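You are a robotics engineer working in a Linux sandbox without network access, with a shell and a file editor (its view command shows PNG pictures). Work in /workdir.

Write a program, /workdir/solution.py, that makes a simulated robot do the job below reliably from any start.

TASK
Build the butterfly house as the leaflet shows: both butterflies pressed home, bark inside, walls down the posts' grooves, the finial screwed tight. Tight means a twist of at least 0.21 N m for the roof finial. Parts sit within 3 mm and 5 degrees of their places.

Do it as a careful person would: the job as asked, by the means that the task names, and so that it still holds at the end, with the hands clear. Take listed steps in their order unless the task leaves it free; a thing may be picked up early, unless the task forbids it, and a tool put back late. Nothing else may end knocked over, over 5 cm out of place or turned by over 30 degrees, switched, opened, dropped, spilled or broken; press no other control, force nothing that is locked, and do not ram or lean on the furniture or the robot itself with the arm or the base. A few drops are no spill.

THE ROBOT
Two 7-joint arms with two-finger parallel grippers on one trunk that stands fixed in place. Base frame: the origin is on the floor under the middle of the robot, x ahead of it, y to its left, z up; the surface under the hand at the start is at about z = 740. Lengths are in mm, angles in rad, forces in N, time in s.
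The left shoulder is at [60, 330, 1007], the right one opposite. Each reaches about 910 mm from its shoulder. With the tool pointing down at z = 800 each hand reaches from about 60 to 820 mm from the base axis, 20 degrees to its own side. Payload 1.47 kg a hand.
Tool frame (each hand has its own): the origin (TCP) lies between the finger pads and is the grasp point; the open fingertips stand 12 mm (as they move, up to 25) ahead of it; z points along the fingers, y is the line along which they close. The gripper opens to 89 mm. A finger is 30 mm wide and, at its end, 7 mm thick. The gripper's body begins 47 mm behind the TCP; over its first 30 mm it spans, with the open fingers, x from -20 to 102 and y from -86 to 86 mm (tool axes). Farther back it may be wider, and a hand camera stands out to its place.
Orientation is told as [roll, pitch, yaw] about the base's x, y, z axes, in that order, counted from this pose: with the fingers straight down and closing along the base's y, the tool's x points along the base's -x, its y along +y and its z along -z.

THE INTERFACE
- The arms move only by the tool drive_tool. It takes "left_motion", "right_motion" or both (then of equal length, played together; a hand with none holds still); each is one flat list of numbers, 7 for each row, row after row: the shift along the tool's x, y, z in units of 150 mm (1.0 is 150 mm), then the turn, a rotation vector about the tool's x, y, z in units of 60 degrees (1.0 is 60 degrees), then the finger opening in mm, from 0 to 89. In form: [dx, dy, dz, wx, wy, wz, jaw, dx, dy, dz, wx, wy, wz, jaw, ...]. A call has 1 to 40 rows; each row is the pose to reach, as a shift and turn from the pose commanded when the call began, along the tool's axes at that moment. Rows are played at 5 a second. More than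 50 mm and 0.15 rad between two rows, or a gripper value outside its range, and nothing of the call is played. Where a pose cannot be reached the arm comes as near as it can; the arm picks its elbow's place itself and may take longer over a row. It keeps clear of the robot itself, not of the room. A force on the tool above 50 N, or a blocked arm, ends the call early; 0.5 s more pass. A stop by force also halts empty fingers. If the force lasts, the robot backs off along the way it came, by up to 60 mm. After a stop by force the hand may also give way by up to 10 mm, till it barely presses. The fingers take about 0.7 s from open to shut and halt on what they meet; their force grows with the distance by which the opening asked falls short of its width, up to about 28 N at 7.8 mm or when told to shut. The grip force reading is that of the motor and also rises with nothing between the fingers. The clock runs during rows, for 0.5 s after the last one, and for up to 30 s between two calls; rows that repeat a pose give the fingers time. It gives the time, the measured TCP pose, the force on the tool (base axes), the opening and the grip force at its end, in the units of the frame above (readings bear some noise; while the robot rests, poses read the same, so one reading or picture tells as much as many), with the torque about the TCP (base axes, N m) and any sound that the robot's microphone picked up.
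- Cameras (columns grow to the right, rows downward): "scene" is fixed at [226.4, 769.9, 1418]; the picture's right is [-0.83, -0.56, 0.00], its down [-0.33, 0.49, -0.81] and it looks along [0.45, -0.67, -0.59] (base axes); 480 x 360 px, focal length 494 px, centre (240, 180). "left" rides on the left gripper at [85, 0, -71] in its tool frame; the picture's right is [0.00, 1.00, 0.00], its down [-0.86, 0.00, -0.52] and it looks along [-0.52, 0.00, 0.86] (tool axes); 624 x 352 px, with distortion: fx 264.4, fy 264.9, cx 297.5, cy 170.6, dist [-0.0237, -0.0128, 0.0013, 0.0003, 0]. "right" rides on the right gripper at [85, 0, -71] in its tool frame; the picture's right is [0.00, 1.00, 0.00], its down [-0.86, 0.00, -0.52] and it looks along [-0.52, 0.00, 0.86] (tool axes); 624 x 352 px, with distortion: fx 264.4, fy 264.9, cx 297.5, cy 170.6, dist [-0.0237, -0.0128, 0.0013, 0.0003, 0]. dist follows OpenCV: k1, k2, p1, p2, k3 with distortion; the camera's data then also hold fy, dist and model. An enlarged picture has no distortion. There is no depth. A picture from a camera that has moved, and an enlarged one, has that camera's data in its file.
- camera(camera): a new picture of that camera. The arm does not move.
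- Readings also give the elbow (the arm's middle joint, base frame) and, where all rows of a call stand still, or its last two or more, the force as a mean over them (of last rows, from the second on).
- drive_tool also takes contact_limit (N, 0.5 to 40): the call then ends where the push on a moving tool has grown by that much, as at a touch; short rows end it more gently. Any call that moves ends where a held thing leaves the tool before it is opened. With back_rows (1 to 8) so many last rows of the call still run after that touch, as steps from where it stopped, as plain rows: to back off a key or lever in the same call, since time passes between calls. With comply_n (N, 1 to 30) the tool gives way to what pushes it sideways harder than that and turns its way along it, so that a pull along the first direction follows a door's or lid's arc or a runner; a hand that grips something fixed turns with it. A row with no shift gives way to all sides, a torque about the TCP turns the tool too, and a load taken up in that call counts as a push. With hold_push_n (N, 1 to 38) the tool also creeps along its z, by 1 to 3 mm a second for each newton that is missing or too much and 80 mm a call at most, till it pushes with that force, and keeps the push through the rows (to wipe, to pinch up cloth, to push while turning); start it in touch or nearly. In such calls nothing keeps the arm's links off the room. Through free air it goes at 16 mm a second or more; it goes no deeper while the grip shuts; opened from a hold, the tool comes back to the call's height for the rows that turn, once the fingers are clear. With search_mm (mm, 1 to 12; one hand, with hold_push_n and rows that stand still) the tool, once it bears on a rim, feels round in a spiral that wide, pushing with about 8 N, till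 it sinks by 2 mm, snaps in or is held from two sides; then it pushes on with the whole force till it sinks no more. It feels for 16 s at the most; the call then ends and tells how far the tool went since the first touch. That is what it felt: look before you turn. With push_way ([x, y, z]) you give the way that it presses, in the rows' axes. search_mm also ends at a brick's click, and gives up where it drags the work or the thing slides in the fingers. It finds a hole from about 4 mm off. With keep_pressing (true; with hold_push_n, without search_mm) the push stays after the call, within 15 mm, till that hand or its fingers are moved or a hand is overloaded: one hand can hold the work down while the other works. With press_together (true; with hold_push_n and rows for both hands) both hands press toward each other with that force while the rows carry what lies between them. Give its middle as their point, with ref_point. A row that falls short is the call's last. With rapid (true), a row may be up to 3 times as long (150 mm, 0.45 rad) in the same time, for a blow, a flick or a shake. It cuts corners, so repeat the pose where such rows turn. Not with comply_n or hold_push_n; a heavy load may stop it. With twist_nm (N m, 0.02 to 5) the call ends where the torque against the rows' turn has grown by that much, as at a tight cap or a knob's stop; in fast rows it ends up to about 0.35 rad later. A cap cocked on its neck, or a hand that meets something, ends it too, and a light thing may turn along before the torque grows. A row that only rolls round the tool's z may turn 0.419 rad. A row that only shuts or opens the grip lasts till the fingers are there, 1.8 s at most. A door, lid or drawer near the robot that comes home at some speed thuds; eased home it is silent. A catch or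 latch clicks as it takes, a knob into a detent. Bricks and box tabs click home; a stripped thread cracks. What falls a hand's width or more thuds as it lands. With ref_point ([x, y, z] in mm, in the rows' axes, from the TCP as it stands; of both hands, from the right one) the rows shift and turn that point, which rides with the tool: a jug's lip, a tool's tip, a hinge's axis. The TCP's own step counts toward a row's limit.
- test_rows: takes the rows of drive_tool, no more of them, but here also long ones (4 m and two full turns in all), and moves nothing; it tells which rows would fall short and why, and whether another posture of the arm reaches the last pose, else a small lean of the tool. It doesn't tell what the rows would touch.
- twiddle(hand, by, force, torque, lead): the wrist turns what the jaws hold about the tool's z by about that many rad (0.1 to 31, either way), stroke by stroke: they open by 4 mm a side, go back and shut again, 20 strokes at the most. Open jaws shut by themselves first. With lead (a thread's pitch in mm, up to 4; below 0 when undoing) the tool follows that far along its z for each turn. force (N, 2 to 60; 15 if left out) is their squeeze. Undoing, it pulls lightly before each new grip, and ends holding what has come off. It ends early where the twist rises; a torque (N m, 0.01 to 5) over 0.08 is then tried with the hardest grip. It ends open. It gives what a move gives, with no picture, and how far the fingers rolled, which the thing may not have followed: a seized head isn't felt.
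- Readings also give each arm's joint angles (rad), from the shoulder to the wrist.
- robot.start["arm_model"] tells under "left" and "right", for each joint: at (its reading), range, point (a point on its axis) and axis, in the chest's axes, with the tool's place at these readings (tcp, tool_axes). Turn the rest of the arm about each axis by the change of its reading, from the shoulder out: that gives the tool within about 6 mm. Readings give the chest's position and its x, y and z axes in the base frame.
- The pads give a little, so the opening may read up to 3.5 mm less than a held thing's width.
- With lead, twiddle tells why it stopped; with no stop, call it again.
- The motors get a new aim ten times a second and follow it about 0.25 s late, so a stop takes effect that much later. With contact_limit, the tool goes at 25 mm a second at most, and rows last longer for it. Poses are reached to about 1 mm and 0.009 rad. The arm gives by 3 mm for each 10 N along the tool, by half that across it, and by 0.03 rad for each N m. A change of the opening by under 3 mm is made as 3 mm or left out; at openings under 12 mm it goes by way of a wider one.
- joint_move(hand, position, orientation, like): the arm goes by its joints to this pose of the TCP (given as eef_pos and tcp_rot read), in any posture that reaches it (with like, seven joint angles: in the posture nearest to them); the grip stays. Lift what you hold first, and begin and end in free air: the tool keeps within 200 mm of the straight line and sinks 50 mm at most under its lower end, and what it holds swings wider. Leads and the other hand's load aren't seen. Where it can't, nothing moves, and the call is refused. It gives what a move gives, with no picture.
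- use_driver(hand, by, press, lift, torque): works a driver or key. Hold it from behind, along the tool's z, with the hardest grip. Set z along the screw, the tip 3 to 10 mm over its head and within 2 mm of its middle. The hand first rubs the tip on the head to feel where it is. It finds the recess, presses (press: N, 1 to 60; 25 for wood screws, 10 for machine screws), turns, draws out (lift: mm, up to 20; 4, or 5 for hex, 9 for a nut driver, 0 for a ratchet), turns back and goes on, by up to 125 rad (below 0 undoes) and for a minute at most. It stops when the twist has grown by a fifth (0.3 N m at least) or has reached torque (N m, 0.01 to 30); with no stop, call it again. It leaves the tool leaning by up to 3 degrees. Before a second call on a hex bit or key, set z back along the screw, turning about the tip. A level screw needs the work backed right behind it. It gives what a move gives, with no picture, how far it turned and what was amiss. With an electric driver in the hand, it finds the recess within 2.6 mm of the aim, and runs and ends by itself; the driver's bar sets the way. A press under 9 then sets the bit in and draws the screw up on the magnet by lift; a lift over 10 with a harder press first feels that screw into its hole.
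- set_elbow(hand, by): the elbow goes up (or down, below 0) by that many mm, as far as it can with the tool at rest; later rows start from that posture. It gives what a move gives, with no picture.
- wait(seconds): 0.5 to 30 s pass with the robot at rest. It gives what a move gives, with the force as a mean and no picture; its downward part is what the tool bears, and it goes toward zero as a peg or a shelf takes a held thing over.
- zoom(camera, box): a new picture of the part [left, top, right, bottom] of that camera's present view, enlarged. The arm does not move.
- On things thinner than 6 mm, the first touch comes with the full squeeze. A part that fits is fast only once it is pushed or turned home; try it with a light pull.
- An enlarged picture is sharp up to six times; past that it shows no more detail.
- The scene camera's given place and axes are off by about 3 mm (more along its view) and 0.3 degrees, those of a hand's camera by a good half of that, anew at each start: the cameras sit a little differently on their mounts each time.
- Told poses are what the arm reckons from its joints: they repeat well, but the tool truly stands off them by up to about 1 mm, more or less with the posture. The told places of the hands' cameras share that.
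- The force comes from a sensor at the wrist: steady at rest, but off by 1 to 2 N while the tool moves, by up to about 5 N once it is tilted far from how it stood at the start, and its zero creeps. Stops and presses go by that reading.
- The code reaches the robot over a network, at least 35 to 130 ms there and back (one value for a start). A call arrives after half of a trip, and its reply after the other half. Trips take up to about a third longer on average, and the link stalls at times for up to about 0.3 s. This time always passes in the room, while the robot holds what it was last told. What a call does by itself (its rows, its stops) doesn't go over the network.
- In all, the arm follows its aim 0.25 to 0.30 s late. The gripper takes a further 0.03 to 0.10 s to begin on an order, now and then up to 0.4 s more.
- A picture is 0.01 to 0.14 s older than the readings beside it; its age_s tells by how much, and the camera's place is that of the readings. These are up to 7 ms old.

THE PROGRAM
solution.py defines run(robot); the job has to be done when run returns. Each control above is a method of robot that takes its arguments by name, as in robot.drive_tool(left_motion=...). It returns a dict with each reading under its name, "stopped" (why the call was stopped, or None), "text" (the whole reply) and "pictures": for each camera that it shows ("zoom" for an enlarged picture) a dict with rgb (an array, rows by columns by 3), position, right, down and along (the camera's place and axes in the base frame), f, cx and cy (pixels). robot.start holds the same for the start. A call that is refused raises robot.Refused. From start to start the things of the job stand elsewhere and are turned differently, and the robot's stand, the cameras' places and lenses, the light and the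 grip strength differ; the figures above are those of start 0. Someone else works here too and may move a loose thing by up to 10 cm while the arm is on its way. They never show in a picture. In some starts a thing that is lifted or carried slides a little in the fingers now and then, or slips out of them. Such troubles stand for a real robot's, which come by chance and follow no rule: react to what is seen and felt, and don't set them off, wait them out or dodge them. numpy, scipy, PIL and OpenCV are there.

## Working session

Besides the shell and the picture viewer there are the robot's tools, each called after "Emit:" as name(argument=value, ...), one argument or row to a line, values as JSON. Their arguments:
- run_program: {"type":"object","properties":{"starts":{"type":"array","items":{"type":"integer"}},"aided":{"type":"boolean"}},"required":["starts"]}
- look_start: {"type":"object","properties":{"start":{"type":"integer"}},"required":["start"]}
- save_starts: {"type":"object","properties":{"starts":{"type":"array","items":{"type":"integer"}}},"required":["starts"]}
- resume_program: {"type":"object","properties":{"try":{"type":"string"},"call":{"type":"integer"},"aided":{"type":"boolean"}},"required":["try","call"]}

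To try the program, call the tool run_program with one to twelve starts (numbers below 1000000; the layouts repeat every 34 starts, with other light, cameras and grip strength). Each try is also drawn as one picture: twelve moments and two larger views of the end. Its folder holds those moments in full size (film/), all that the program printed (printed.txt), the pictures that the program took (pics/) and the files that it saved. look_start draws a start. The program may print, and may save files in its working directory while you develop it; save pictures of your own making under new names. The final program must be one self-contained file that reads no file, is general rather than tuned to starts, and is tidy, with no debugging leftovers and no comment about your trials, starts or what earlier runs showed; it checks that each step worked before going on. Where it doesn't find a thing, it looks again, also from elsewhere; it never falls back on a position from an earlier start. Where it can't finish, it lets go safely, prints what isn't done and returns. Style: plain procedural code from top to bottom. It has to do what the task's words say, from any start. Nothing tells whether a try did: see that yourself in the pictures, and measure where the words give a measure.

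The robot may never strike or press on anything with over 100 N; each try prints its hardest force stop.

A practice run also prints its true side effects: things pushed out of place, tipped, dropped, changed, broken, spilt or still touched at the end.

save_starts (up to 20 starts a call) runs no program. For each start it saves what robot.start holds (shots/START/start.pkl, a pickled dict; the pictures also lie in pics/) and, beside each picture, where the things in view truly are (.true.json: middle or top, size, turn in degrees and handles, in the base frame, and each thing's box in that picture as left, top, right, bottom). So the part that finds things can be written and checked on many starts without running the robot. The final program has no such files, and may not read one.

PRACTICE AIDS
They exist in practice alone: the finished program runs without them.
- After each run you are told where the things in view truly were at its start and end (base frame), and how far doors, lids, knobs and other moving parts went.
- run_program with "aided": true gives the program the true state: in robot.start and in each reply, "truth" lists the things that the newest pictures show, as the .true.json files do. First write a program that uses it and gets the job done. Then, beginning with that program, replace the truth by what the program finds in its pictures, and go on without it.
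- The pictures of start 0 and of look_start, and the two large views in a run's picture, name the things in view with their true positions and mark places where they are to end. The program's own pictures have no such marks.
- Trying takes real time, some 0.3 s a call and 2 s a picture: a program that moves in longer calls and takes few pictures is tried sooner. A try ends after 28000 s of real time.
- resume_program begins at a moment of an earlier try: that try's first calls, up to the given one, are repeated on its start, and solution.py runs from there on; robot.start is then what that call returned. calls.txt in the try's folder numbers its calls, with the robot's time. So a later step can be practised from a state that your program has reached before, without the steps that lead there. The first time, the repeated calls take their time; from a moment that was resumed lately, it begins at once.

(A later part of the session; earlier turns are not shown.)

```bash
cd /workdir && cat src/c_fit.py src/e_find.py
```

```text
# ---------------------------------------------------------------- fitting a model to the edges in pictures

FINEST = 0.17


def project(view, points):
    """Pixels and depths of points."""
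    d = at(view["from base"], points)
    depth = np.maximum(d[..., 2], 1.0)
    return d[..., :2] / depth[..., None] * view["f"] + view["centre"], d[..., 2]


def in_picture(view, pixels, border=0):
    height, width = view["rgb"].shape[:2]
    return (pixels >= border).all(-1) & (pixels[..., 0] <= width - 1 - border) & (pixels[..., 1] <= height - 1 - border)


def hidden(points, eye, blockers):
    """Which points have a solid between them and the eye. A blocker is (solids, pose, how far it is widened)."""
    covered = np.zeros(len(points), bool)
    for solids, T, widen in blockers:
        start, end = at(inv(T), points), at(inv(T), eye)
        way = end - start
        for piece in solids:
            middle = (piece["low"] + piece["high"]) / 2
            nearest = np.clip(((middle - start) * way).sum(1) / (way * way).sum(1), 0, 1)
            near = ~covered & (norm(start + nearest[:, None] * way - middle) < norm(piece["high"] - middle) + widen + 1)
            if near.any():
                planes = piece["planes"]
                offset = start[near] @ planes[:, :3].T + planes[:, 3] - widen
                rate = way[near] @ planes[:, :3].T
                t = -offset / np.where(np.abs(rate) < 1e-9, 1e-9, rate)
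                enter, leave = np.where(rate <= -1e-9, t, 0).max(1), np.where(rate > -1e-9, t, 1).min(1)
                covered[near] = np.maximum(enter, 0) < np.minimum(leave, 1)
    return covered


def visible_edges(model, T, view, blockers, most=350):
    """Edge points that a view should show: their places, pixels, normals in the picture and lengths.

    Lengths in the picture count in steps of one pixel, or of FINEST mm where that is more; a normal is one step long."""
    eye = view["eye"]
    sight = at(inv(T), eye) - model["edge"]
    outline = ((sight * model["n1"]).sum(1) > 0) != ((sight * model["n2"]).sum(1) > 0)
    use = outline | ~model["smooth"]
    points = at(T, model["edge"][use])
    pixels, depth = project(view, points)
    step = np.maximum(1, FINEST * view["f"] / depth.clip(30))
    along = project(view, at(T, (model["edge"] + model["along"])[use]))[0] - pixels
    length = norm(along) / step * ((depth > 30) & in_picture(view, pixels, 4))
    spacing = max(3.0, length.sum() / (2 * most))
    count = np.diff(np.floor(np.cumsum(np.r_[0, length]) / spacing))
    index = np.flatnonzero(count)
    index = index[~hidden(points[index], eye, [(model["solids"], T, -0.12)] + blockers)]
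    normals = unit(along[index]) @ np.array([[0, 1], [-1, 0]]) * step[index, None]
    return points[index], pixels[index], normals, count[index] * spacing


def pixel_rates(view, points, normals, about):
    """How far each point moves along its normal in the picture for a shift and a turn about a point."""
    d, normals = at(view["from base"], points), normals / norm(normals)[:, None] ** 2
    rate = np.c_[normals, -(normals * d[:, :2]).sum(1) / d[:, 2]] * (view["f"] / d[:, 2:]) @ view["from base"][:3, :3]
    return np.c_[rate, np.cross(points - about, rate)]


def edge_peaks(view, pixels, normals, reach):
    """The changes of colour met along each normal: their offsets in steps and their strengths (0 to 1)."""
    offsets = np.arange(-reach - 2, reach + 3, dtype=float)
    line = pixels[:, None] + offsets[:, None] * normals[:, None]
    across = (normals @ np.array([[0, 1], [-1, 0]]))[:, None]
    profile = sum(cv2.remap(view["smooth"], (line + k * across).astype(np.float32), None, cv2.INTER_LINEAR,
                            borderMode=cv2.BORDER_REPLICATE) for k in (-1.5, 0, 1.5)) / 3
    slope = norm(profile[:, 2:] - profile[:, :-2]) / 2
    before, here, after = slope[:, :-2], slope[:, 1:-1], slope[:, 2:]
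    contrast = here / (1.5 + 0.018 * profile[:, 2:-2].mean(-1))
    strength = contrast ** 2 / (1 + contrast ** 2) * ((here > before) & (here >= after))
    for k in (2, 3):
        wider = np.pad(here, ((0, 0), (k, k)))
        strength *= here > 0.3 * np.maximum(wider[:, :-2 * k], wider[:, 2 * k:])
    where = offsets[2:-2] + 0.5 * (after - before) / np.maximum(2 * here - before - after, 1e-6) * (strength > 0)
    best = np.argsort(-strength, axis=1)[:, :min(8, reach + 1)]
    return np.take_along_axis(where, best, 1), np.take_along_axis(strength, best, 1)


def doubt(shift, tilt, yaw, height=None):
    """Standard errors of a pose in the base's axes (mm and degrees), as a matrix."""
    return np.diag([shift, shift, shift if height is None else height, tilt * DEG, tilt * DEG, yaw * DEG])


def search_edges(rates, where, strength, weight, start, spread):
    """A random search, narrowing down, for the step that brings the most edge points onto peaks."""
    centre, root = start, np.eye(len(start)) * spread
    reach = int(np.abs(where).max()) + 2
    grid = np.arange(-reach, reach + 0.1, 0.5)
    rows = np.arange(len(rates))[:, None]
    for _ in range(7):
        blur = np.clip(0.35 * np.median(norm(rates @ root)), 1.2, 6)
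        table = (strength[..., None] * np.exp(-0.5 * ((where[..., None] - grid) / blur) ** 2)).max(1)
        table = (table - table.mean(1, keepdims=True) * min(1, reach / blur / 8)) * weight[:, None]
        tries = centre + RNG.normal(size=(700, len(start))) @ root.T
        tries[0] = centre
        cell = np.clip(np.rint((rates @ (tries - start).T + reach) * 2).astype(int), 0, len(grid) - 1)
        score = table[rows, cell].sum(0) / weight.sum() - 0.004 * (tries ** 2).sum(1)
        elite = tries[np.argsort(-score)[:40]]
        centre = elite[:10].mean(0)
        root = np.linalg.cholesky((elite - centre).T @ (elite - centre) / 40 + 1e-8 * np.eye(len(start)))
    return centre


def settle(rates, where, strength, weight, start, states, blurs):
    """Draws each state's edge points onto their nearest peaks. Returns the states, their information and their matches."""
    for blur in blurs:
        miss = where - ((states - start) @ rates.T)[..., None]
        likely = strength * np.exp(-0.5 * (miss / blur) ** 2)
        miss = np.take_along_axis(miss, likely.argmax(2)[..., None], 2)[..., 0]
        trust = likely.max(2) * weight / 12
        information = (trust[:, None] * rates.T) @ rates + np.eye(len(start))
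        states = states + np.linalg.solve(information, ((trust * miss) @ rates - states)[..., None])[..., 0]
    miss = where - ((states - start) @ rates.T)[..., None]
    return states, information, (strength * np.exp(-0.5 * (miss / 1.2) ** 2)).max(2) @ weight / weight.sum()


def hop(rates, where, strength, weight, start, centre):
    """The best of the states that are met along the least certain directions."""
    loose = np.linalg.eigh((rates.T * weight) @ rates)[1][:, :2].T
    tries = np.r_[[start], centre + np.multiply.outer(np.linspace(-2.4, 2.4, 21), loose).reshape(-1, len(start))]
    states, _, matches = settle(rates, where, strength, weight, start, tries, (4, 2.5, 1.5, 1.2))
    return states[(matches - 0.004 * (states ** 2).sum(1)).argmax()]


def fit_edges(model, T0, errors, views, blockers, about=None, searches=1):
    """The pose near T0, within its standard errors, at which the model's edges lie on those in the views.

    Views from other arm postures than the last one's get a small shift of their own. Returns the pose, the share
    of the edges found, and the standard errors that remain."""
    about = at(T0, model["middle"]) if about is None else about
    stands = [s for s in dict.fromkeys(v["stand"] for v in views) if s != views[-1]["stand"]]
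    state = np.zeros(6 + 3 * len(stands))
    result = dict(pose=T0, match=0.0, errors=errors, about=about, length=0.0)
    stages = [1.0, 0.5][:searches] + [None, None]
    for number, spread in enumerate(stages):
        step = errors @ state[:6]
        T = shifted(turned(T0, step[3:], about), step[:3])
        rates, where, strength, weight = [], [], [], []
        for view in views:
            own = slice(6 + 3 * stands.index(view["stand"]), 9 + 3 * stands.index(view["stand"])) \
                if view["stand"] in stands else None
            slack = np.hypot(0.6, 0.003 * norm(view["eye"] - about))
            nudge = slack * state[own] if own else np.zeros(3)
            points, pixels, normals, length = visible_edges(model, shifted(T, nudge), view, blockers + view["blockers"])
            if len(points) < 5:
                continue
            rate = pixel_rates(view, points, normals, about + step[:3])
            full = np.zeros((len(points), len(state)))
            full[:, :6] = rate @ errors
            if own:
                full[:, own] = slack * rate[:, :3]
            reach = int(np.clip(2.5 * spread * np.percentile(norm(full), 80), 7, 70)) if spread else 7
            peaks = edge_peaks(view, pixels, normals, reach)
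            for store, value in zip((rates, where, strength, weight), (full, *peaks, length)):
                store.append(value)
        if not rates:
            return result
        rates, where, strength, weight = map(np.concatenate, (rates, where, strength, weight))
        start = state
        if spread:
            few = [values[::1 + len(rates) // 400] for values in (rates, where, strength, weight)]
            state = hop(*few, start, search_edges(*few, start, spread))
        blurs = (2.0, 1.5, 1.2, 1.0) if number < len(stages) - 1 else (1.0, 0.8, 0.7, 0.7)
        (state,), (information,), (match,) = settle(rates, where, strength, weight, start, state[None], blurs)
    step = errors @ state[:6]
    left = errors @ np.linalg.cholesky(np.linalg.inv(information)[:6, :6])
    return dict(pose=shifted(turned(T0, step[3:], about), step[:3]), match=match, errors=left, about=about + step[:3],
                length=weight.sum())


def error_at(fit, point):
    """The standard error of a fit at a point, along the base's axes."""
    return norm(fit["errors"][:3] + np.cross(fit["errors"][3:].T, point - fit["about"]).T)


def make_view(picture, stand, correction=(0, 0, 0)):
    """A picture with its camera's pose; the correction is a shift of the camera along its own axes."""
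    axes = np.array([picture["right"], picture["down"], picture["along"]], float).T
    axes = Rotation.from_matrix(axes).as_matrix()
    eye = picture["position"] + axes @ correction
    rgb = np.asarray(picture["rgb"])
    return dict(rgb=rgb, smooth=cv2.GaussianBlur(rgb.astype(np.float32), (0, 0), 0.7), f=picture["f"], stand=stand,
                centre=np.array([picture["cx"], picture["cy"]]) - 0.5, eye=eye, blockers=[],
                **{"from base": inv(pose(eye, axes))})


# ---------------------------------------------------------------- finding things

# Brightness, red less green and green less blue (logarithms, counted from the bench's wood), and their spreads.
TINTS = {"wood": (-0.08, -0.01, 0, 0.3, 0.03, 0.04), "ivory": (0.1, -0.11, -0.16, 0.35, 0.04, 0.06),
         "slate": (-0.5, -0.22, -0.25, 0.3, 0.04, 0.04), "pink": (-0.45, 0.41, -0.34, 0.3, 0.08, 0.07),
         "teal": (-0.75, -0.75, -0.12, 0.4, 0.2, 0.08), "yellow": (-0.4, 0.1, 0.9, 0.3, 0.08, 0.3),
         "cedar": (-0.35, 0.25, 0.19, 0.25, 0.05, 0.06), "red": (-0.66, 0.87, -0.07, 0.3, 0.16, 0.08),
         "brown": (-1.2, 0.17, 0.05, 0.4, 0.09, 0.07), "copper": (-0.6, 0.52, 0.45, 0.6, 0.17, 0.22),
         "green": (-0.68, -0.7, 0.45, 0.35, 0.25, 0.17), "navy": (-0.8, -0.33, -0.7, 0.45, 0.18, 0.25),
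         "black": (-1.4, -0.05, -0.1, 0.45, 0.08, 0.14)}
# How much each tint speaks for a colour that is made up of several.
MIXES = {"orange": dict(copper=1, cedar=1, black=0.5, brown=0.5, navy=-2), "black": dict(black=1, brown=0.7),
         "blue": dict(navy=1, slate=0.5, black=0.5, copper=-2, cedar=-1), "pine": dict(wood=0, ivory=0, cedar=0),
         "copper": dict(copper=1, cedar=0.7, red=0.5, brown=0.3), "brown": dict(brown=1, black=0.3),
         "ivory": dict(ivory=1, wood=-0.1)}
BEARINGS = np.array([(np.sqrt(1 - z * z) * np.cos(2.4 * k), np.sqrt(1 - z * z) * np.sin(2.4 * k), z)
                     for k, z in enumerate(np.linspace(-0.997, 0.997, 300))])
# Where the hands look from: x, y to the hand's own side, heading and lean.
STATIONS = ((575, 230, 0, 28), (500, 160, 35, 30), (640, 400, -25, 30), (690, 170, 0, 38), (480, 330, -10, 12))


def backdrop(view, known):
    """For each pixel, the depth and the colour of what is known to be there."""
    height, width = view["rgb"].shape[:2]
    grid = np.stack(np.meshgrid(np.arange(0.5, width, 2), np.arange(0.5, height, 2)), -1)
    rays = np.dstack([(grid - view["centre"]) / view["f"], np.ones(grid.shape[:2])]) @ view["from base"][:3, :3]
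    x, y, _ = (view["eye"] + rays * (TABLE - view["eye"][2]) / np.minimum(rays[..., 2:], -0.01)).transpose(2, 0, 1)
    depth, colour = np.full(x.shape, 5000.0), np.where((x > 400) & (np.abs(y) < 560), "wood", "ivory").astype(object)
    for solids, T, widen in known + view["blockers"]:
        for piece in solids:
            pixels, ahead = project(view, at(T, piece["points"]))
            (left, top), (right, bottom) = (np.array([pixels.min(0) - 8, pixels.max(0) + 10]) / 2).clip(0, width).astype(int)
            patch = np.s_[top:bottom, left:right]
            if ahead.max() > 1 and rays[patch].size:
                normals = piece["planes"][:, :3] @ T[:3, :3].T
                rate = rays[patch] @ normals.T + 1e-9
                t = (1.5 - piece["planes"][:, 3] - normals @ (view["eye"] - T[:3, 3])) / rate
                enter, leave = np.where(rate < 0, t, 0).max(-1), np.where(rate > 0, t, 5000).min(-1)
                hit = (enter < leave) & (enter < depth[patch]) & (leave > 15)
                depth[patch][hit], colour[patch][hit] = enter[hit], piece["colour"]
    return (np.repeat(np.repeat(v, 2, 0), 2, 1)[:height, :width] for v in (depth, colour))


def evidence(view, colours, known):
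    """For each colour a map that is 1 where the picture shows it unlooked for and -1 where it shows the backdrop."""
    if "shares" not in view:
        log = np.log((view["smooth"] + 10) / (NOW["wood"][view["hand"]] + 10)).astype(np.float32)
        tint = np.stack([log.mean(-1), log[..., 0] - log[..., 1], log[..., 1] - log[..., 2]], -1)
        likely = {name: (1 + (((tint - np.float32(v[:3])) / np.float32(v[3:])) ** 2).sum(-1) / 6) ** -5 / np.prod(v[3:])
                  for name, v in TINTS.items()}
        total = sum(likely.values()) + 0.3
        view["shares"] = {name: value / total for name, value in likely.items()}
    depth, behind = backdrop(view, known)
    masks = {name: np.zeros(depth.shape, bool) for name in TINTS}
    for colour in set(behind[::2, ::2].ravel()):
        for name, weight in MIXES.get(colour, {colour: 1}).items():
            if name in TINTS and weight >= 0.5:
                masks[name] |= behind == colour
    maps = []
    for colour in colours:
        mix = MIXES.get(colour, {colour: 1})
        maps.append(-0.3 + sum(share * (0.3 + np.where(masks[name], min(0, mix.get(name, -1)), mix.get(name, -0.3)))
< truncated lines 257-279 >
... depths[y, x] + 6) \
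                * model["bare"][(toward.mean(1) @ BEARINGS.T).argmax(1)]
            total, seen = total + (maps[index, y, x] * weight).sum(1), seen + weight.sum(1)
        return total / (area.sum() / 4 * len(views)), total / seen

    counts = sum((maps > 0.5).sum((1, 2)) for _, maps, _ in sights) + 1e9 * (np.bincount(index) < 0.1 * len(index))
    key = np.where(counts < 8, np.inf, counts).argmin()
    rays = []
    for view, maps, _ in sights:
        pixels = np.argwhere(maps[key] > 0.5)[:, ::-1] - 1
        ways = np.c_[(pixels - view["centre"]) / view["f"], np.ones(len(pixels))] @ view["from base"][:3, :3]
        rays.append(np.c_[np.tile(view["eye"], (len(ways), 1)), ways][ways[:, 2] < -0.1])
    return score, np.concatenate(rays), skin[index == key]


def on_rays(rays, heights):
    return rays[:, :3] + rays[:, 3:] * ((heights - rays[:, 2]) / rays[:, 5])[:, None]


def seats_for(thing):
    """The seats of racks and house that a part could be in: each with its base and its pose there."""
    seats = [(rack, T) for rack in things_of(*SEATS) for kinds, T in SEATS[rack["kind"]] if thing["kind"] in kinds]
    seats += [(things_of("floor")[0], T) for step in STEPS for kind, T, _ in step if kind == thing["kind"]]
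    return [(base, T) for base, T in seats if base["pose"] is not None
            and all(t is thing or norm((t["seat"] - T)[:3, 3]) > 8 for t in members(base))]


def candidates(thing, model, views, known):
    """Likely poses of a thing, the best first: its score, the pose, and whether it rests flat or in a seat."""
    kind, middle = thing["kind"], model["middle"]
    score, rays, skin = colour_scorer(model, views, known)
    poses = [base["pose"] @ T @ yawed(yaw) for base, T in seats_for(thing) for yaw in range(0, 360, 20 if kind in BUTTERFLIES else 360)]
    found = [(score(T[None])[0][0] + 0.05, T, True) for T in poses]
    spots = on_rays(rays, TABLE + 25)
    cell, crowd = np.unique(np.rint(spots[:, :2] / model["size"] * 3), axis=0, return_inverse=True, return_counts=True)[1:]
    chance = (spots[:, 0] > 350) * (spots[:, 0] < LEAFLET - 6) * (np.abs(spots[:, 1]) < 850) * np.minimum(1, 25 / crowd[cell.ravel()])
    rests = [resting(kind, *rest)[:3, :3] for rest in RESTS.get(kind, ((0, 0),))]
    classes = [([rest], True) for rest in rests] + [(rests + [np.eye(3)], False)] * (kind not in SEATS and (kind != "floor" or "grasp" in thing))
    corners = model["corners"][::len(model["corners"]) // 100 + 1]
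    others = obstacles(thing, *members(thing)) * (kind not in SEATS)
    for turns, flat in classes if chance.any() else ():
        count = 1200 if flat else 3000
        tilt = RNG.normal(size=(count, 3)) * (0.45, 0.2, 0) * (RNG.random((count, 3)) < 0.7) * (not flat)
        R = spin(2, RNG.uniform(-np.pi, np.pi, count)) @ rot(tilt) @ RNG.choice(turns, count)
        height = TABLE - (R[:, 2] @ corners.T).min(1) + 20 * (RNG.random(count) < 0.3) * (not flat)
        points = np.einsum("nij,nj->ni", R, RNG.choice(skin, count))
        tries = np.tile(np.eye(4), (count, 1, 1))
        tries[:, :3, :3] = R
        tries[:, :3, 3] = on_rays(rays[RNG.choice(len(rays), count, p=chance / chance.sum())], height + points[:, 2]) - points
        scores = score(tries)[0] - 9 * (clearance(placed(tries, np.r_[middle, 0][None]), others, 1.0, -np.inf) < 0)
        for _ in range(4):
            best = tries[scores.argmax()]
            scores[(norm(tries[:, :3, :3] @ middle + tries[:, :3, 3] - at(best, middle)) < 0.3 * model["size"])
                   & ((tries[:, :3, :3] * best[:3, :3]).sum((1, 2)) > 2.4)] = -9
            for shrink in (1, 0.6, 0.35, 0.2) if flat else (1, 0.7, 0.5, 0.35, 0.25, 0.15, 0.1):
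                steps = RNG.normal(size=(80, 6)) * shrink * (np.arange(80) > 0)[:, None] \
                    * np.r_[0.08 * model["size"] * np.array([1, 1, not flat]), 0.22 * np.array([not flat, not flat, 1])]
                near = np.tile(best, (80, 1, 1))
                near[:, :3, :3] = rot(steps[:, 3:]) @ best[:3, :3]
                near[:, :3, 3] = at(best, middle) + steps[:, :3] - near[:, :3, :3] @ middle
                near[:, 2, 3] = np.maximum(near[:, 2, 3], TABLE - (near[:, 2, :3] @ corners.T).min(1))
                rated = score(near)[0]
                best = near[rated.argmax()]
            room = clearance(placed(best, part_balls(kind)), others, 20.0, -np.inf)
            if room > -9 and (flat or room < 12):
                found.append((rated.max() - 0.06 * (not flat), best, flat))
    return sorted(found, key=lambda c: -c[0])


def twins(kind, T):
    """The poses that look nearly the same as this one."""
    poses = [T]
    if kind in ("floor", "bark rack"):
        poses.append(T @ turned(np.eye(4), Z * np.pi, SHAPES[kind]["middle"]))
    if kind == "post rack":
        poses += [T @ pose((x, 0, 0)) for x in (-50, 50)]
    if kind == "post":
        poses += [T @ yawed(yaw) for yaw in (90, 180, 270)]
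    if T[2, 2] < 0.8 and kind in ("post", "cup", "side wall", "front wall"):
        poses += [upended(kind, U) for U in poses]
    return poses


def sees(hand, point):
    x, y, z = at(inv(tool(hand) @ CAMERA), point)
    return abs(x) < z and -0.6 * z < y < 0.6 * z and not hidden(point[None], at(tool(hand), CAMERA[:3, 3]), arm_blockers(OTHER[hand]))[0]


def close_views(hand, kind, T):
    """An enlarged view of a thing and, if it is tall, one of its top."""
    corners = SHAPES[kind]["corners"]
    views = [zoom(hand, at(T, np.r_[corners, corners + 150 * Z * (kind in SEATS)]), 1.15 + 25 / SHAPES[kind]["size"])]
    if kind in ("post", "bark", *WALLS):
        views.append(zoom(hand, at(T, corners[corners[:, 2] > corners[:, 2].max() - 12]), 1.7))
    return views


def loose_errors(model, T, shift):
    """Standard errors for a thing that may lie in any way: each turn moves its skin by about as much as the shift."""
    skin = model["skin"] - model["middle"]
    radii = np.sqrt((skin ** 2).sum(1).mean() - (skin ** 2).mean(0))
    return np.kron(np.eye(2), T[:3, :3]) @ np.diag(np.r_[[shift] * 3, np.minimum(shift / radii, 0.25)])


def level_errors(thing, model, T, shift):
    """Standard errors for a thing that rests flat or in a seat."""
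    tilt = 0.25 if thing["kind"] in BIG else 1.5 if T[2, 2] > 0.9 or thing["kind"] not in SMALL else 4
    return doubt(shift, tilt, min(12, 130 * shift / model["size"]), 1.0)


def best_fit(fits):
    """Of rival fits, the one that accounts for most edges."""
    return max(fits, key=lambda fit: (fit["match"] - 0.3) * fit["length"] ** 0.5)


def has_its_colour(thing, T, views, known):
    """Whether a thing's colour is there, more than that of its like."""
    family = next((kinds for kinds in (WALLS, BUTTERFLIES) if thing["kind"] in kinds), ())
    purity = {kind: colour_scorer(SHAPES[kind], views, known)[0](T[None])[1][0] for kind in {thing["kind"], *family}}
    return purity[thing["kind"]] >= max(0.3 if thing["kind"] == "cup" else -0.1, *purity.values())


def settle_in(thing, T):
    """Notes a thing's pose, and the seat that it is in; unless another thing takes up that room."""
    for base, seat in seats_for(thing):
        off = at(inv(base["pose"] @ seat), alike(thing["kind"], T, base["pose"] @ seat)[:3, 3])
        highest = 125 if thing["kind"] in WALLS and base["kind"] == "floor" else 13
        if norm(off[:2]) < 6 and -7 < off[2] < highest and abs(T[2, 2]) > 0.98:
            return seat_in(thing, base, alike(thing["kind"], T, base["pose"] @ seat) if T[2, 2] < 0 else T)
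    if thing["kind"] in SEATS or clearance(placed(T, part_balls(thing["kind"])), obstacles(thing, *members(thing), *things_of("leaflet")), 1.0) > -7:
        seat_in(thing, None, T)


def find(thing, views):
    """Looks for a thing in overviews from where the hands stand, and checks the likely places in enlarged views."""
    kind, model, known = thing["kind"], model_of(thing), blockers(thing, *members(thing))
    ranked = candidates(thing, model, views, known)
    for _ in range(4):
        if thing["pose"] is not None or not ranked or ranked[0][0] < 0.08:
            return
        T = ranked[0][1]
        middle = at(T, model["middle"])
        hands = sorted((hand for hand in HANDS if sees(hand, middle)), key=lambda hand: -norm(tool(hand)[:3, 3] - middle))
        close = [view for hand in hands for view in close_views(hand, kind, T)[:1 + (hand == hands[-1])]]
        here = [c for c in sorted(candidates(thing, model, close[:len(hands)], known) if close else (), key=lambda c: -c[0])
                if norm(at(c[1], model["middle"]) - middle) < 0.4 * model["size"]]
        here = [c for c in here if c[0] > 0.7 * here[0][0]][:6 if kind in SMALL else 2] + ranked[:1]
        ranked = [c for c in ranked if norm(at(c[1], model["middle"]) - middle) > 0.3 * model["size"]]
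        if close:
            fit = best_fit(fit_edges(model, U, level_errors(thing, model, U, shift) if flat else loose_errors(model, U, shift),
                                     close, known, searches=2)
                           for _, T, flat in here for U in twins(kind, T) for shift in (3, 8)[:1 + (kind in BIG)])
            if fit["match"] > (0.5 if kind in BIG else 0.58) and fit["length"] > 150 \
                    and has_its_colour(thing, fit["pose"], close[:len(hands)], known):
                settle_in(thing, fit["pose"])


def check_stock(rack):
    """Looks at each part that a rack should hold, and at how it is turned."""
    hand = min(HANDS, key=lambda h: norm(at(tool(h), CAMERA[:3, 3]) - rack["pose"][:3, 3]))
    for thing in members(rack):
        kind, known = thing["kind"], blockers(thing)
        views = close_views(hand, kind, thing["pose"])
        fit = best_fit(fit_edges(SHAPES[kind], T, doubt(1.2, 1.5, 1.5, 0.7), views, known, searches=2)
                       for T in twins(kind, thing["pose"]))
        if fit["match"] > 0.45 and has_its_colour(thing, fit["pose"], views[:1], known):
            seat_in(thing, rack, fit["pose"])
        else:
            lose(thing)


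def overview(hand):
    """A view of the bench from a hand; the first one also gauges the camera and the light."""
    if hand not in NOW["gauged"] and not load(hand):
        error = mount_error(take_view(hand, (130, 200, 470, 352)))
        if error is not None:
            NOW["mount"][hand] = error
            NOW["gauged"].add(hand)
    view = take_view(hand, (45, 0, 555, 288))
    if hand not in NOW["wood"]:
        bench = np.array(list(itertools.product(range(430, 850, 10), range(-550, 550, 10), [TABLE])))
        pixels = project(view, bench)[0]
        x, y = pixels[in_picture(view, pixels) & ~hidden(bench, view["eye"], view["blockers"])].astype(int).T
        NOW["wood"][hand] = np.median(view["smooth"][y, x], axis=0)
    return view


def is_fixed(thing):
    return thing["done"] and thing["kind"] in ("finial", *BUTTERFLIES)


def lost():
    return [t for t in NOW["things"] if t["pose"] is None and t["base"] is None and not t["held"]]


def look_for_lost():
    """Checks what is known, then looks over the bench from more and more places until every thing is found."""
    for number, (x, y, heading, lean) in enumerate(STATIONS):
        if number and not lost():
            break
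        hands = [hand for hand in HANDS if not load(hand) or number > 1]
        for hand in hands:
            if not load(hand) and NOW["gap"][hand] < 89:
                set_gap(hand, 89)
            rise(hand)
        for hand in sorted(hands, key=lambda h: SIDE[h] * tool(h)[1, 3]) * 2:
            station = leaning((x, SIDE[hand] * y, 1150), SIDE[hand] * heading, lean, 180)
            with contextlib.suppress(Trouble):
                if load(hand):
                    park(hand)
                elif apart(tool(hand), station)[0] > 10:
                    go_to(hand, station)
        views = [overview(hand) for hand in HANDS]
        for thing in NOW["things"] if number == 0 else ():
            if thing["pose"] is not None and not (thing["held"] or thing["kind"] == "leaflet" or is_fixed(thing)):
                if is_gone(thing, sorted(HANDS, key=lambda hand: norm((tool(hand) - thing["pose"])[:3, 3]))):
                    lose(thing)
        for thing in NOW["things"]:
            if any(thing is t for t in lost()):
                find(thing, views)
                if thing["kind"] in SEATS and thing["pose"] is not None:
                    check_stock(thing)
    return not lost()


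# ---------------------------------------------------------------- keeping track of things

def at_rest(thing):
    """A thing's noted pose, made to agree with what it rests on; and whether it rests flat or in a seat."""
    T = thing["pose"]
    if thing["base"]:
        return at_rest(thing["base"])[0] @ thing["seat"], True
    height = at(T, SHAPES[thing["kind"]]["corners"])[:, 2].min() - TABLE
    tilt = np.arccos(T[2, 2].clip(-1, 1)) / DEG
    if abs(height) < 5 and tilt < 3:
        return yawed(np.arctan2(T[1, 0], T[0, 0]) / DEG, (T[0, 3], T[1, 3], TABLE)), True
    if abs(height) < 4 and any(abs(tilt - rest[0]) < 4 for rest in RESTS.get(thing["kind"], ())):
        return shifted(T, -height * Z), True
    return T, False


def fit_anew(thing, views, shifts):
    """The best fit of a thing near its noted pose, of those that are tried with these standard errors."""
    model, known = model_of(thing), blockers(thing, *members(thing))
    T, flat = at_rest(thing)
    fits = []
    for shift in shifts:
        if not fits or fits[0]["match"] < 0.8:
            errors = level_errors(thing, model, T, shift) if flat else loose_errors(model, T, shift)
            fits.append(fit_edges(model, T, errors, views, known, searches=2))
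    return max(fits, key=lambda fit: fit["match"] + 0.03 * (fit is fits[0]))


def refit(thing, views):
    """Notes a thing's pose anew. Tells whether it is there."""
    fit = fit_anew(thing, views, (2, 6))
    if fit["match"] > 0.5:
        seat_in(thing, thing["base"], fit["pose"])
    return fit["match"] > 0.5


def is_gone(thing, hands):
    """Whether a thing has left its noted place, as far as these hands can see. A small shift is just noted."""
    gone = False
    for hand in hands:
        if sees(hand, at(thing["pose"], SHAPES[thing["kind"]]["skin"].mean(0))):
            fit = fit_anew(thing, close_views(hand, thing["kind"], thing["pose"])[:1], (3,))
            if fit["length"] > 200 and fit["match"] > 0.5:
                if not thing["base"] and apart(fit["pose"], thing["pose"])[0] > 6:
                    set_pose(thing, fit["pose"])
                return False
            gone = gone or fit["length"] > 300 and fit["match"] < (0.3 if thing["base"] else 0.45)
    return gone


def check_ahead(hand, things):
    for thing in things:
        if is_gone(thing, (OTHER[hand], hand)):
            lose(thing)
            raise Trouble(f"the {thing['kind']} is not where it was")
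```

View /workdir/runs/025_start17/film/08_844s.png

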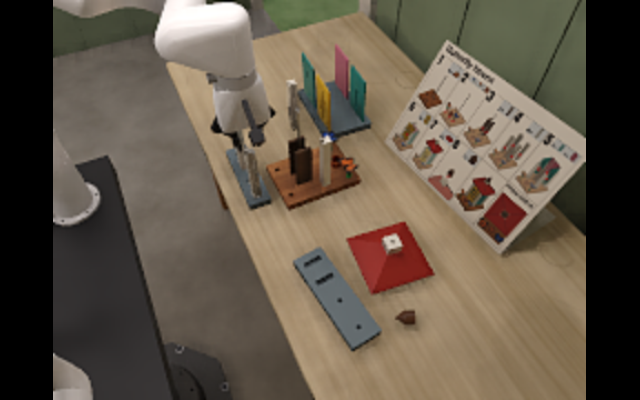

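```bash
cd /workdir && sed -n 60,92p src/e_find.py; cat src/d_robot.py
```

```text
                masks[name] |= behind == colour
    maps = []
    for colour in colours:
        mix = MIXES.get(colour, {colour: 1})
        maps.append(-0.3 + sum(share * (0.3 + np.where(masks[name], min(0, mix.get(name, -1)), mix.get(name, -0.3)))
                               for name, share in view["shares"].items()))
    return np.pad(np.array(maps), ((0, 0), (1, 1), (1, 1))), np.pad(depth, 1)


def colour_scorer(model, views, known):
    """A function that tells for poses how much of a thing's colour they account for, and how purely; and the pixels
    of its rarest colour, as rays, with the points of the model that have that colour."""
    few = slice(None, None, len(model["skin"]) // 200 + 1)
    skin, normal, area = (model[key][few] for key in ("skin", "normal", "area"))
    colours, index = np.unique(model["colour"][few], return_inverse=True)
    sights = [(view, *evidence(view, colours, known)) for view in views]
    if "bare" not in model:
        covered = hidden(np.tile(skin, (len(BEARINGS), 1)), np.repeat(BEARINGS * 2000, len(skin), 0), [(model["solids"], np.eye(4), -0.1)])
        model["bare"] = ~covered.reshape(len(BEARINGS), -1) | (BEARINGS @ normal.T < 0.02)

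    def score(poses):
        R, place = poses[:, :3, :3], poses[:, None, :3, 3]
        points, total, seen = skin @ R.transpose(0, 2, 1) + place, 0, area.sum() / 50
        for view, maps, depths in sights:
            pixels, depth = project(view, points)
            x, y = np.rint(pixels + 1).clip(0, np.array(depths.shape[::-1]) - 1).astype(int).transpose(2, 0, 1)
            toward = unit((view["eye"] - place) @ R - skin)
            weight = (toward * normal).sum(-1).clip(0) * area * (depth < depths[y, x] + 6) \
                * model["bare"][(toward.mean(1) @ BEARINGS.T).argmax(1)]
            total, seen = total + (maps[index, y, x] * weight).sum(1), seen + weight.sum(1)
        return total / (area.sum() / 4 * len(views)), total / seen

    counts = sum((maps > 0.5).sum((1, 2)) for _, maps, _ in sights) + 1e9 * (np.bincount(index) < 0.1 * len(index))


# ---------------------------------------------------------------- moving and looking

OTHER = {"left": "right", "right": "left"}
ABOVE_ALL = TABLE + 270


class Trouble(Exception):
    """A step did not go as meant."""


def order(control, **arguments):
    try:
        reply = getattr(NOW["robot"], control)(**arguments)
    except NOW["robot"].Refused as refusal:
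        raise Trouble(f"{control} was refused: {refusal}")
    NOW["read"].update(reply)
    NOW["heard"] += str(reply.get("heard", ""))
    NOW["at rest"] = control in ("wait", "zoom")
    return reply


def rest():
    """Lets the arms come to rest, before they look or measure."""
    if not NOW["at rest"]:
        order("wait", seconds=0.5)


def reading(hand, name):
    return np.array(NOW["read"][f"{hand}_{name}"], float)


def tool(hand):
    return pose(reading(hand, "eef_pos"), Rotation.from_euler("xyz", reading(hand, "tcp_rot")).as_matrix() @ DOWN)


def play(hand, poses, **options):
    """Moves the tool through poses, one to a row. Tells whether it got to the last one without a stop."""
    for first in range(0, len(poses), 20):
        part = poses[first:first + 20]
        steps = [inv(NOW["aim"][hand]) @ T for T in part]
        rows = [float(v) for step in steps for v in (*step[:3, 3] / 150, *rotvec(step) / (60 * DEG), NOW["gap"][hand])]
        reply = order("drive_tool", **{hand + "_motion": rows}, **options)
        distance, angle = apart(tool(hand), part[-1])
        if reply["stopped"] or distance > 3.5 or angle > 2 or "hold_push_n" in options:
            NOW["aim"][hand] = tool(hand)
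            return False
        NOW["aim"][hand] = part[-1]
    return True


def glide(hand, goal, speed=120, **options):
    """Moves the tool straight to a pose. Tells whether it got there without a stop."""
    start = NOW["aim"][hand]
    step = inv(start) @ goal
    count = int(max(norm(step[:3, 3]) / (speed / 5), norm(rotvec(step)) / 0.12)) + 1
    return play(hand, [start @ pose(step[:3, 3] * k / count, rot(rotvec(step) * k / count)) for k in range(1, count + 1)],
                **options)


def steer(hand, goal, **options):
    """Moves the tool so that it will read this pose."""
    return glide(hand, goal @ inv(tool(hand)) @ NOW["aim"][hand], **options)


def set_gap(hand, gap):
    NOW["gap"][hand] = gap
    order("drive_tool", **{hand + "_motion": [0.0] * 6 + [float(gap)]})


def load_balls(thing, grip, down):
    """The balls of a held thing in the tool's frame: as it is held, and as it would hang after a slide or a swing."""
    balls = np.concatenate([part_balls(thing["kind"])] + [placed(t["seat"], part_balls(t["kind"])) for t in members(thing)])
    loose = [shifted(grip, 15 * down)]
    if thing["kind"] == "floor":
        loose += [turned(grip @ yawed(spun), swung * DEG * Y, 12 * Z) for swung, spun in ((7, 7), (-7, -7))]
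    return [placed(grip, balls), np.concatenate([placed(T, balls) for T in loose])]


def rider_groups(hand):
    """The balls that ride on a tool: the gripper's and those of its load."""
    thing = load(hand)
    return [gripper_balls(round(float(reading(hand, "finger_gap")) / 4) * 4, True)] \
        + (load_balls(thing, thing["grip"], -tool(hand)[2, :3]) if thing else [])


def riders(hand, groups=3):
    return np.concatenate(rider_groups(hand)[:groups])


def sway_of(thing):
    """By how many degrees a thing may tilt on its way."""
    return 10 if members(thing) else 12 if thing["kind"] == "floor" else 40


def arm_things(hand):
    """An arm and its load, as things that the other one has to keep clear of."""
    frames, thing = forward(hand, reading(hand, "joint angles")), load(hand)
    return [dict(kind=kind, pose=frames[k]) for kind, k in (("hand", 7), ("wrist", 7), ("forearm", 4))] \
        + ([dict(kind=thing["kind"], pose=frames[7] @ thing["grip"])] if thing else [])


def within_range(balls, thing):
    """Which balls could meet a thing if someone had moved it."""
    near = np.zeros(balls.shape[:-1], bool)
    for piece in SHAPES[thing["kind"]]["solids"]:
        points = at(thing["pose"], piece["points"])
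        centre = points[:, :2].mean(0)
        near |= (norm(balls[..., :2] - centre) < norm(points[:, :2] - centre).max() + 100) \
            & (balls[..., 2] - balls[..., 3] < points[:, 2].max() + 10)
    return near


def swing(hand, q):
    """Takes an arm to a posture by its joints. Tells whether it got there."""
    T = forward(hand, q)[7]
    reply = order("joint_move", hand=hand, position=T[:3, 3].tolist(), like=q.tolist(),
                  orientation=Rotation.from_matrix(T[:3, :3] @ DOWN).as_euler("xyz").tolist())
    arrived = not reply["stopped"] and apart(tool(hand), T)[0] < 5
    NOW["aim"][hand] = T if arrived else tool(hand)
    return arrived


def travel(hand, goal):
    """Takes an arm to a posture, around whatever stands in the way.

    In free air an empty hand goes by its joints. Near things it first makes sure that they still stand there, and
    it feels its way down."""
    things = [t for t in obstacles() if t["kind"] != "leaflet"]
    unknown = [dict(kind="haze", pose=np.eye(4))] if lost() and lowest(hand) > ABOVE_ALL - 15 else []
    way = find_way(hand, reading(hand, "joint angles"), goal, rider_groups(hand), obstacles() + arm_things(OTHER[hand]) + unknown,
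                   load(hand) and sway_of(load(hand)))
    if way is None:
        raise Trouble("there is no free way")
    for a, b in zip(way, way[1:]):
        tools = forward(hand, np.linspace(a, b, 21))[7]
        count = int(20 * max(max(d / 24, angle / 6) for d, angle in map(apart, tools, tools[1:]))) + 1
        Q = np.linspace(a, b, count + 1)
        tools = forward(hand, Q)[7]
        balls = placed(tools, riders(hand))
        near = np.array([within_range(balls[1:], t) for t in things] + [balls[1:, :, 2] < TABLE + 50])
        sinking = ((balls[:-1, :, 2] - balls[1:, :, 2]) * near.any(0)).max(1) > 3
        care = np.where(sinking, 2, near.any((0, 2)) | bool(load(hand)))
        for level, run in itertools.groupby(range(count), care.__getitem__):
            run = list(run)
            for part in np.array_split(run, len(run) // 9 + 1 if level else int(np.abs(b - a).max() * len(run) / count / 1.7) + 1):
                if norm(tools[part[-1] + 1, :2, 3] - tool(hand)[:2, 3]) > 30:
                    check_ahead(hand, [t for t, close in zip(things, near) if t["kind"] in BIG and close[part].any()])
                if not (play(hand, tools[part + 1], **dict(contact_limit=10) if level == 2 else {}) if level
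                        else swing(hand, Q[part[-1] + 1])):
                    if level == 2 and clearance(placed(tool(hand), riders(hand)), things) > 0:
                        steer(hand, tools[part[0]], speed=60)
                    raise Trouble("the arm stopped on its way")
    if np.abs(reading(hand, "joint angles") - goal).max() > 0.3 and clearance(placed(tool(hand), riders(hand)), things) > 12:
        swing(hand, goal)


def go_to(hand, T):
    way = reach(hand, [T], obstacles() + arm_things(OTHER[hand]))
    if way is None:
        raise Trouble("a pose is out of reach")
    travel(hand, way[0][0])


def lowest(hand):
    return placed(tool(hand), riders(hand, 2))[:, 2].min()


def rise(hand):
    """Takes a hand up above everything on the bench."""
    if lowest(hand) < ABOVE_ALL:
        q = follow(hand, reading(hand, "joint angles")[None], shifted(tool(hand), (ABOVE_ALL + 15 - lowest(hand)) * Z))
        if np.isfinite(q).all():
            with contextlib.suppress(Trouble):
                travel(hand, q[0])


def leaning(place, heading, lean, roll=0):
    """A tool pose that points down and leans toward a heading; with no roll the camera is on the near side."""
    return pose(place, rot(Z * heading * DEG) @ rot(-Y * lean * DEG) @ DOWN @ rot(Z * roll * DEG))


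def facing(place, point):
    """A tool pose from which the camera sees a point well above the fingers."""
    x, y, z = np.subtract(point, place)
    return leaning(place, np.arctan2(y, x) / DEG, np.clip(np.arctan2(np.hypot(x, y) + 90, -z) / DEG - 27, 0, 48))


def park(hand, watched=(570, 0, 800)):
    """Takes a hand out of the other one's way, with its camera toward a point."""
    T = facing((420, SIDE[hand] * 490, 1130), watched)
    distance, angle = apart(tool(hand), T)
    if distance > 10 or angle > 12:
        go_to(hand, T)


def arm_blockers(hand):
    return [(gripper_solids(round(float(reading(hand, "finger_gap")))), tool(hand), 2.0)] \
        + [(SHAPES[t["kind"]]["solids"], t["pose"], 0.0) for t in arm_things(hand)[1:3]]


def blockers(*but):
    """What may hide these things from a camera: the other things, wherever they stand or are held."""
    return [(SHAPES[t["kind"]]["solids"], t["pose"], -0.1 if any(t is b["base"] for b in but) else 1.0)
            for t in obstacles(*but) if t["kind"] != "leaflet"] \
        + [(SHAPES[t["kind"]]["solids"], tool(t["held"]) @ t["grip"], 2.0)
           for t in NOW["things"] if t["held"] and not any(t is b for b in but)]


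def take_view(hand, box):
    rest()
    picture = order("zoom", camera=hand, box=[float(v) for v in box])["pictures"]["zoom"]
    view = make_view(picture, (hand, *np.rint(NOW["aim"][hand][:3, 3] / 20)), NOW["mount"][hand])
    view.update(hand=hand, tool=tool(hand), gap=float(reading(hand, "finger_gap")))
    view["blockers"] = [(gripper_solids(round(view["gap"]))[:-3], view["tool"], 1.5), *arm_blockers(OTHER[hand])]
    return view


def zoom(hand, points, margin=1.2):
    """An enlarged view from a hand's camera that holds these points."""
    lens = NOW["robot"].start["pictures"][hand]
    size = np.array(lens["rgb"].shape[1::-1], float)
    rays = at(inv(tool(hand) @ CAMERA), points)
    least = min(max(1 / 12, lens["f"] / rays[:, 2].clip(10).mean() / 16), 1 / 2)
    rays = (rays[:, :2] / np.maximum(rays[:, 2:], 10)).clip((-1.3, -0.75), (1.3, 0.75))
    r2 = (rays ** 2).sum(1, keepdims=True)
    pixels = rays * (1 + lens["dist"][0] * r2 + lens["dist"][1] * r2 ** 2) * lens["f"] + (lens["cx"], lens["cy"])
    half = size * np.clip((np.ptp(pixels, axis=0) / size).max() * margin / 2, least, 1 / 2)
    middle = ((pixels.min(0) + pixels.max(0)) / 2).clip(half, size - half)
    return take_view(hand, np.r_[middle - half, middle + half])


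def mount_error(view):
    """How far a hand's camera sits off its told place, along its own axes, from the rims of the finger pads."""
    half, tip = view["gap"] / 2, tip_reach(view["gap"]) - 0.7
    pads = shape([box((-15, 13), (side * half, side * (half + 0.1)), (tip - 28, tip)) for side in (-1, 1)], step=0.5)
    x, y, z = pads["edge"].T
    rims = (np.abs(y) < half + 0.01) & ((z > tip - 0.01) | (x < -14.99))
    pads.update({key: pads[key][rims] for key in EDGE_DATA})
    fit = fit_edges(pads, view["tool"], doubt(2.5, 0.02, 0.02), [dict(view, blockers=[])], [], view["eye"], 2)
    return view["from base"][:3, :3] @ (view["tool"] - fit["pose"])[:3, 3] if fit["match"] > 0.6 else None
```

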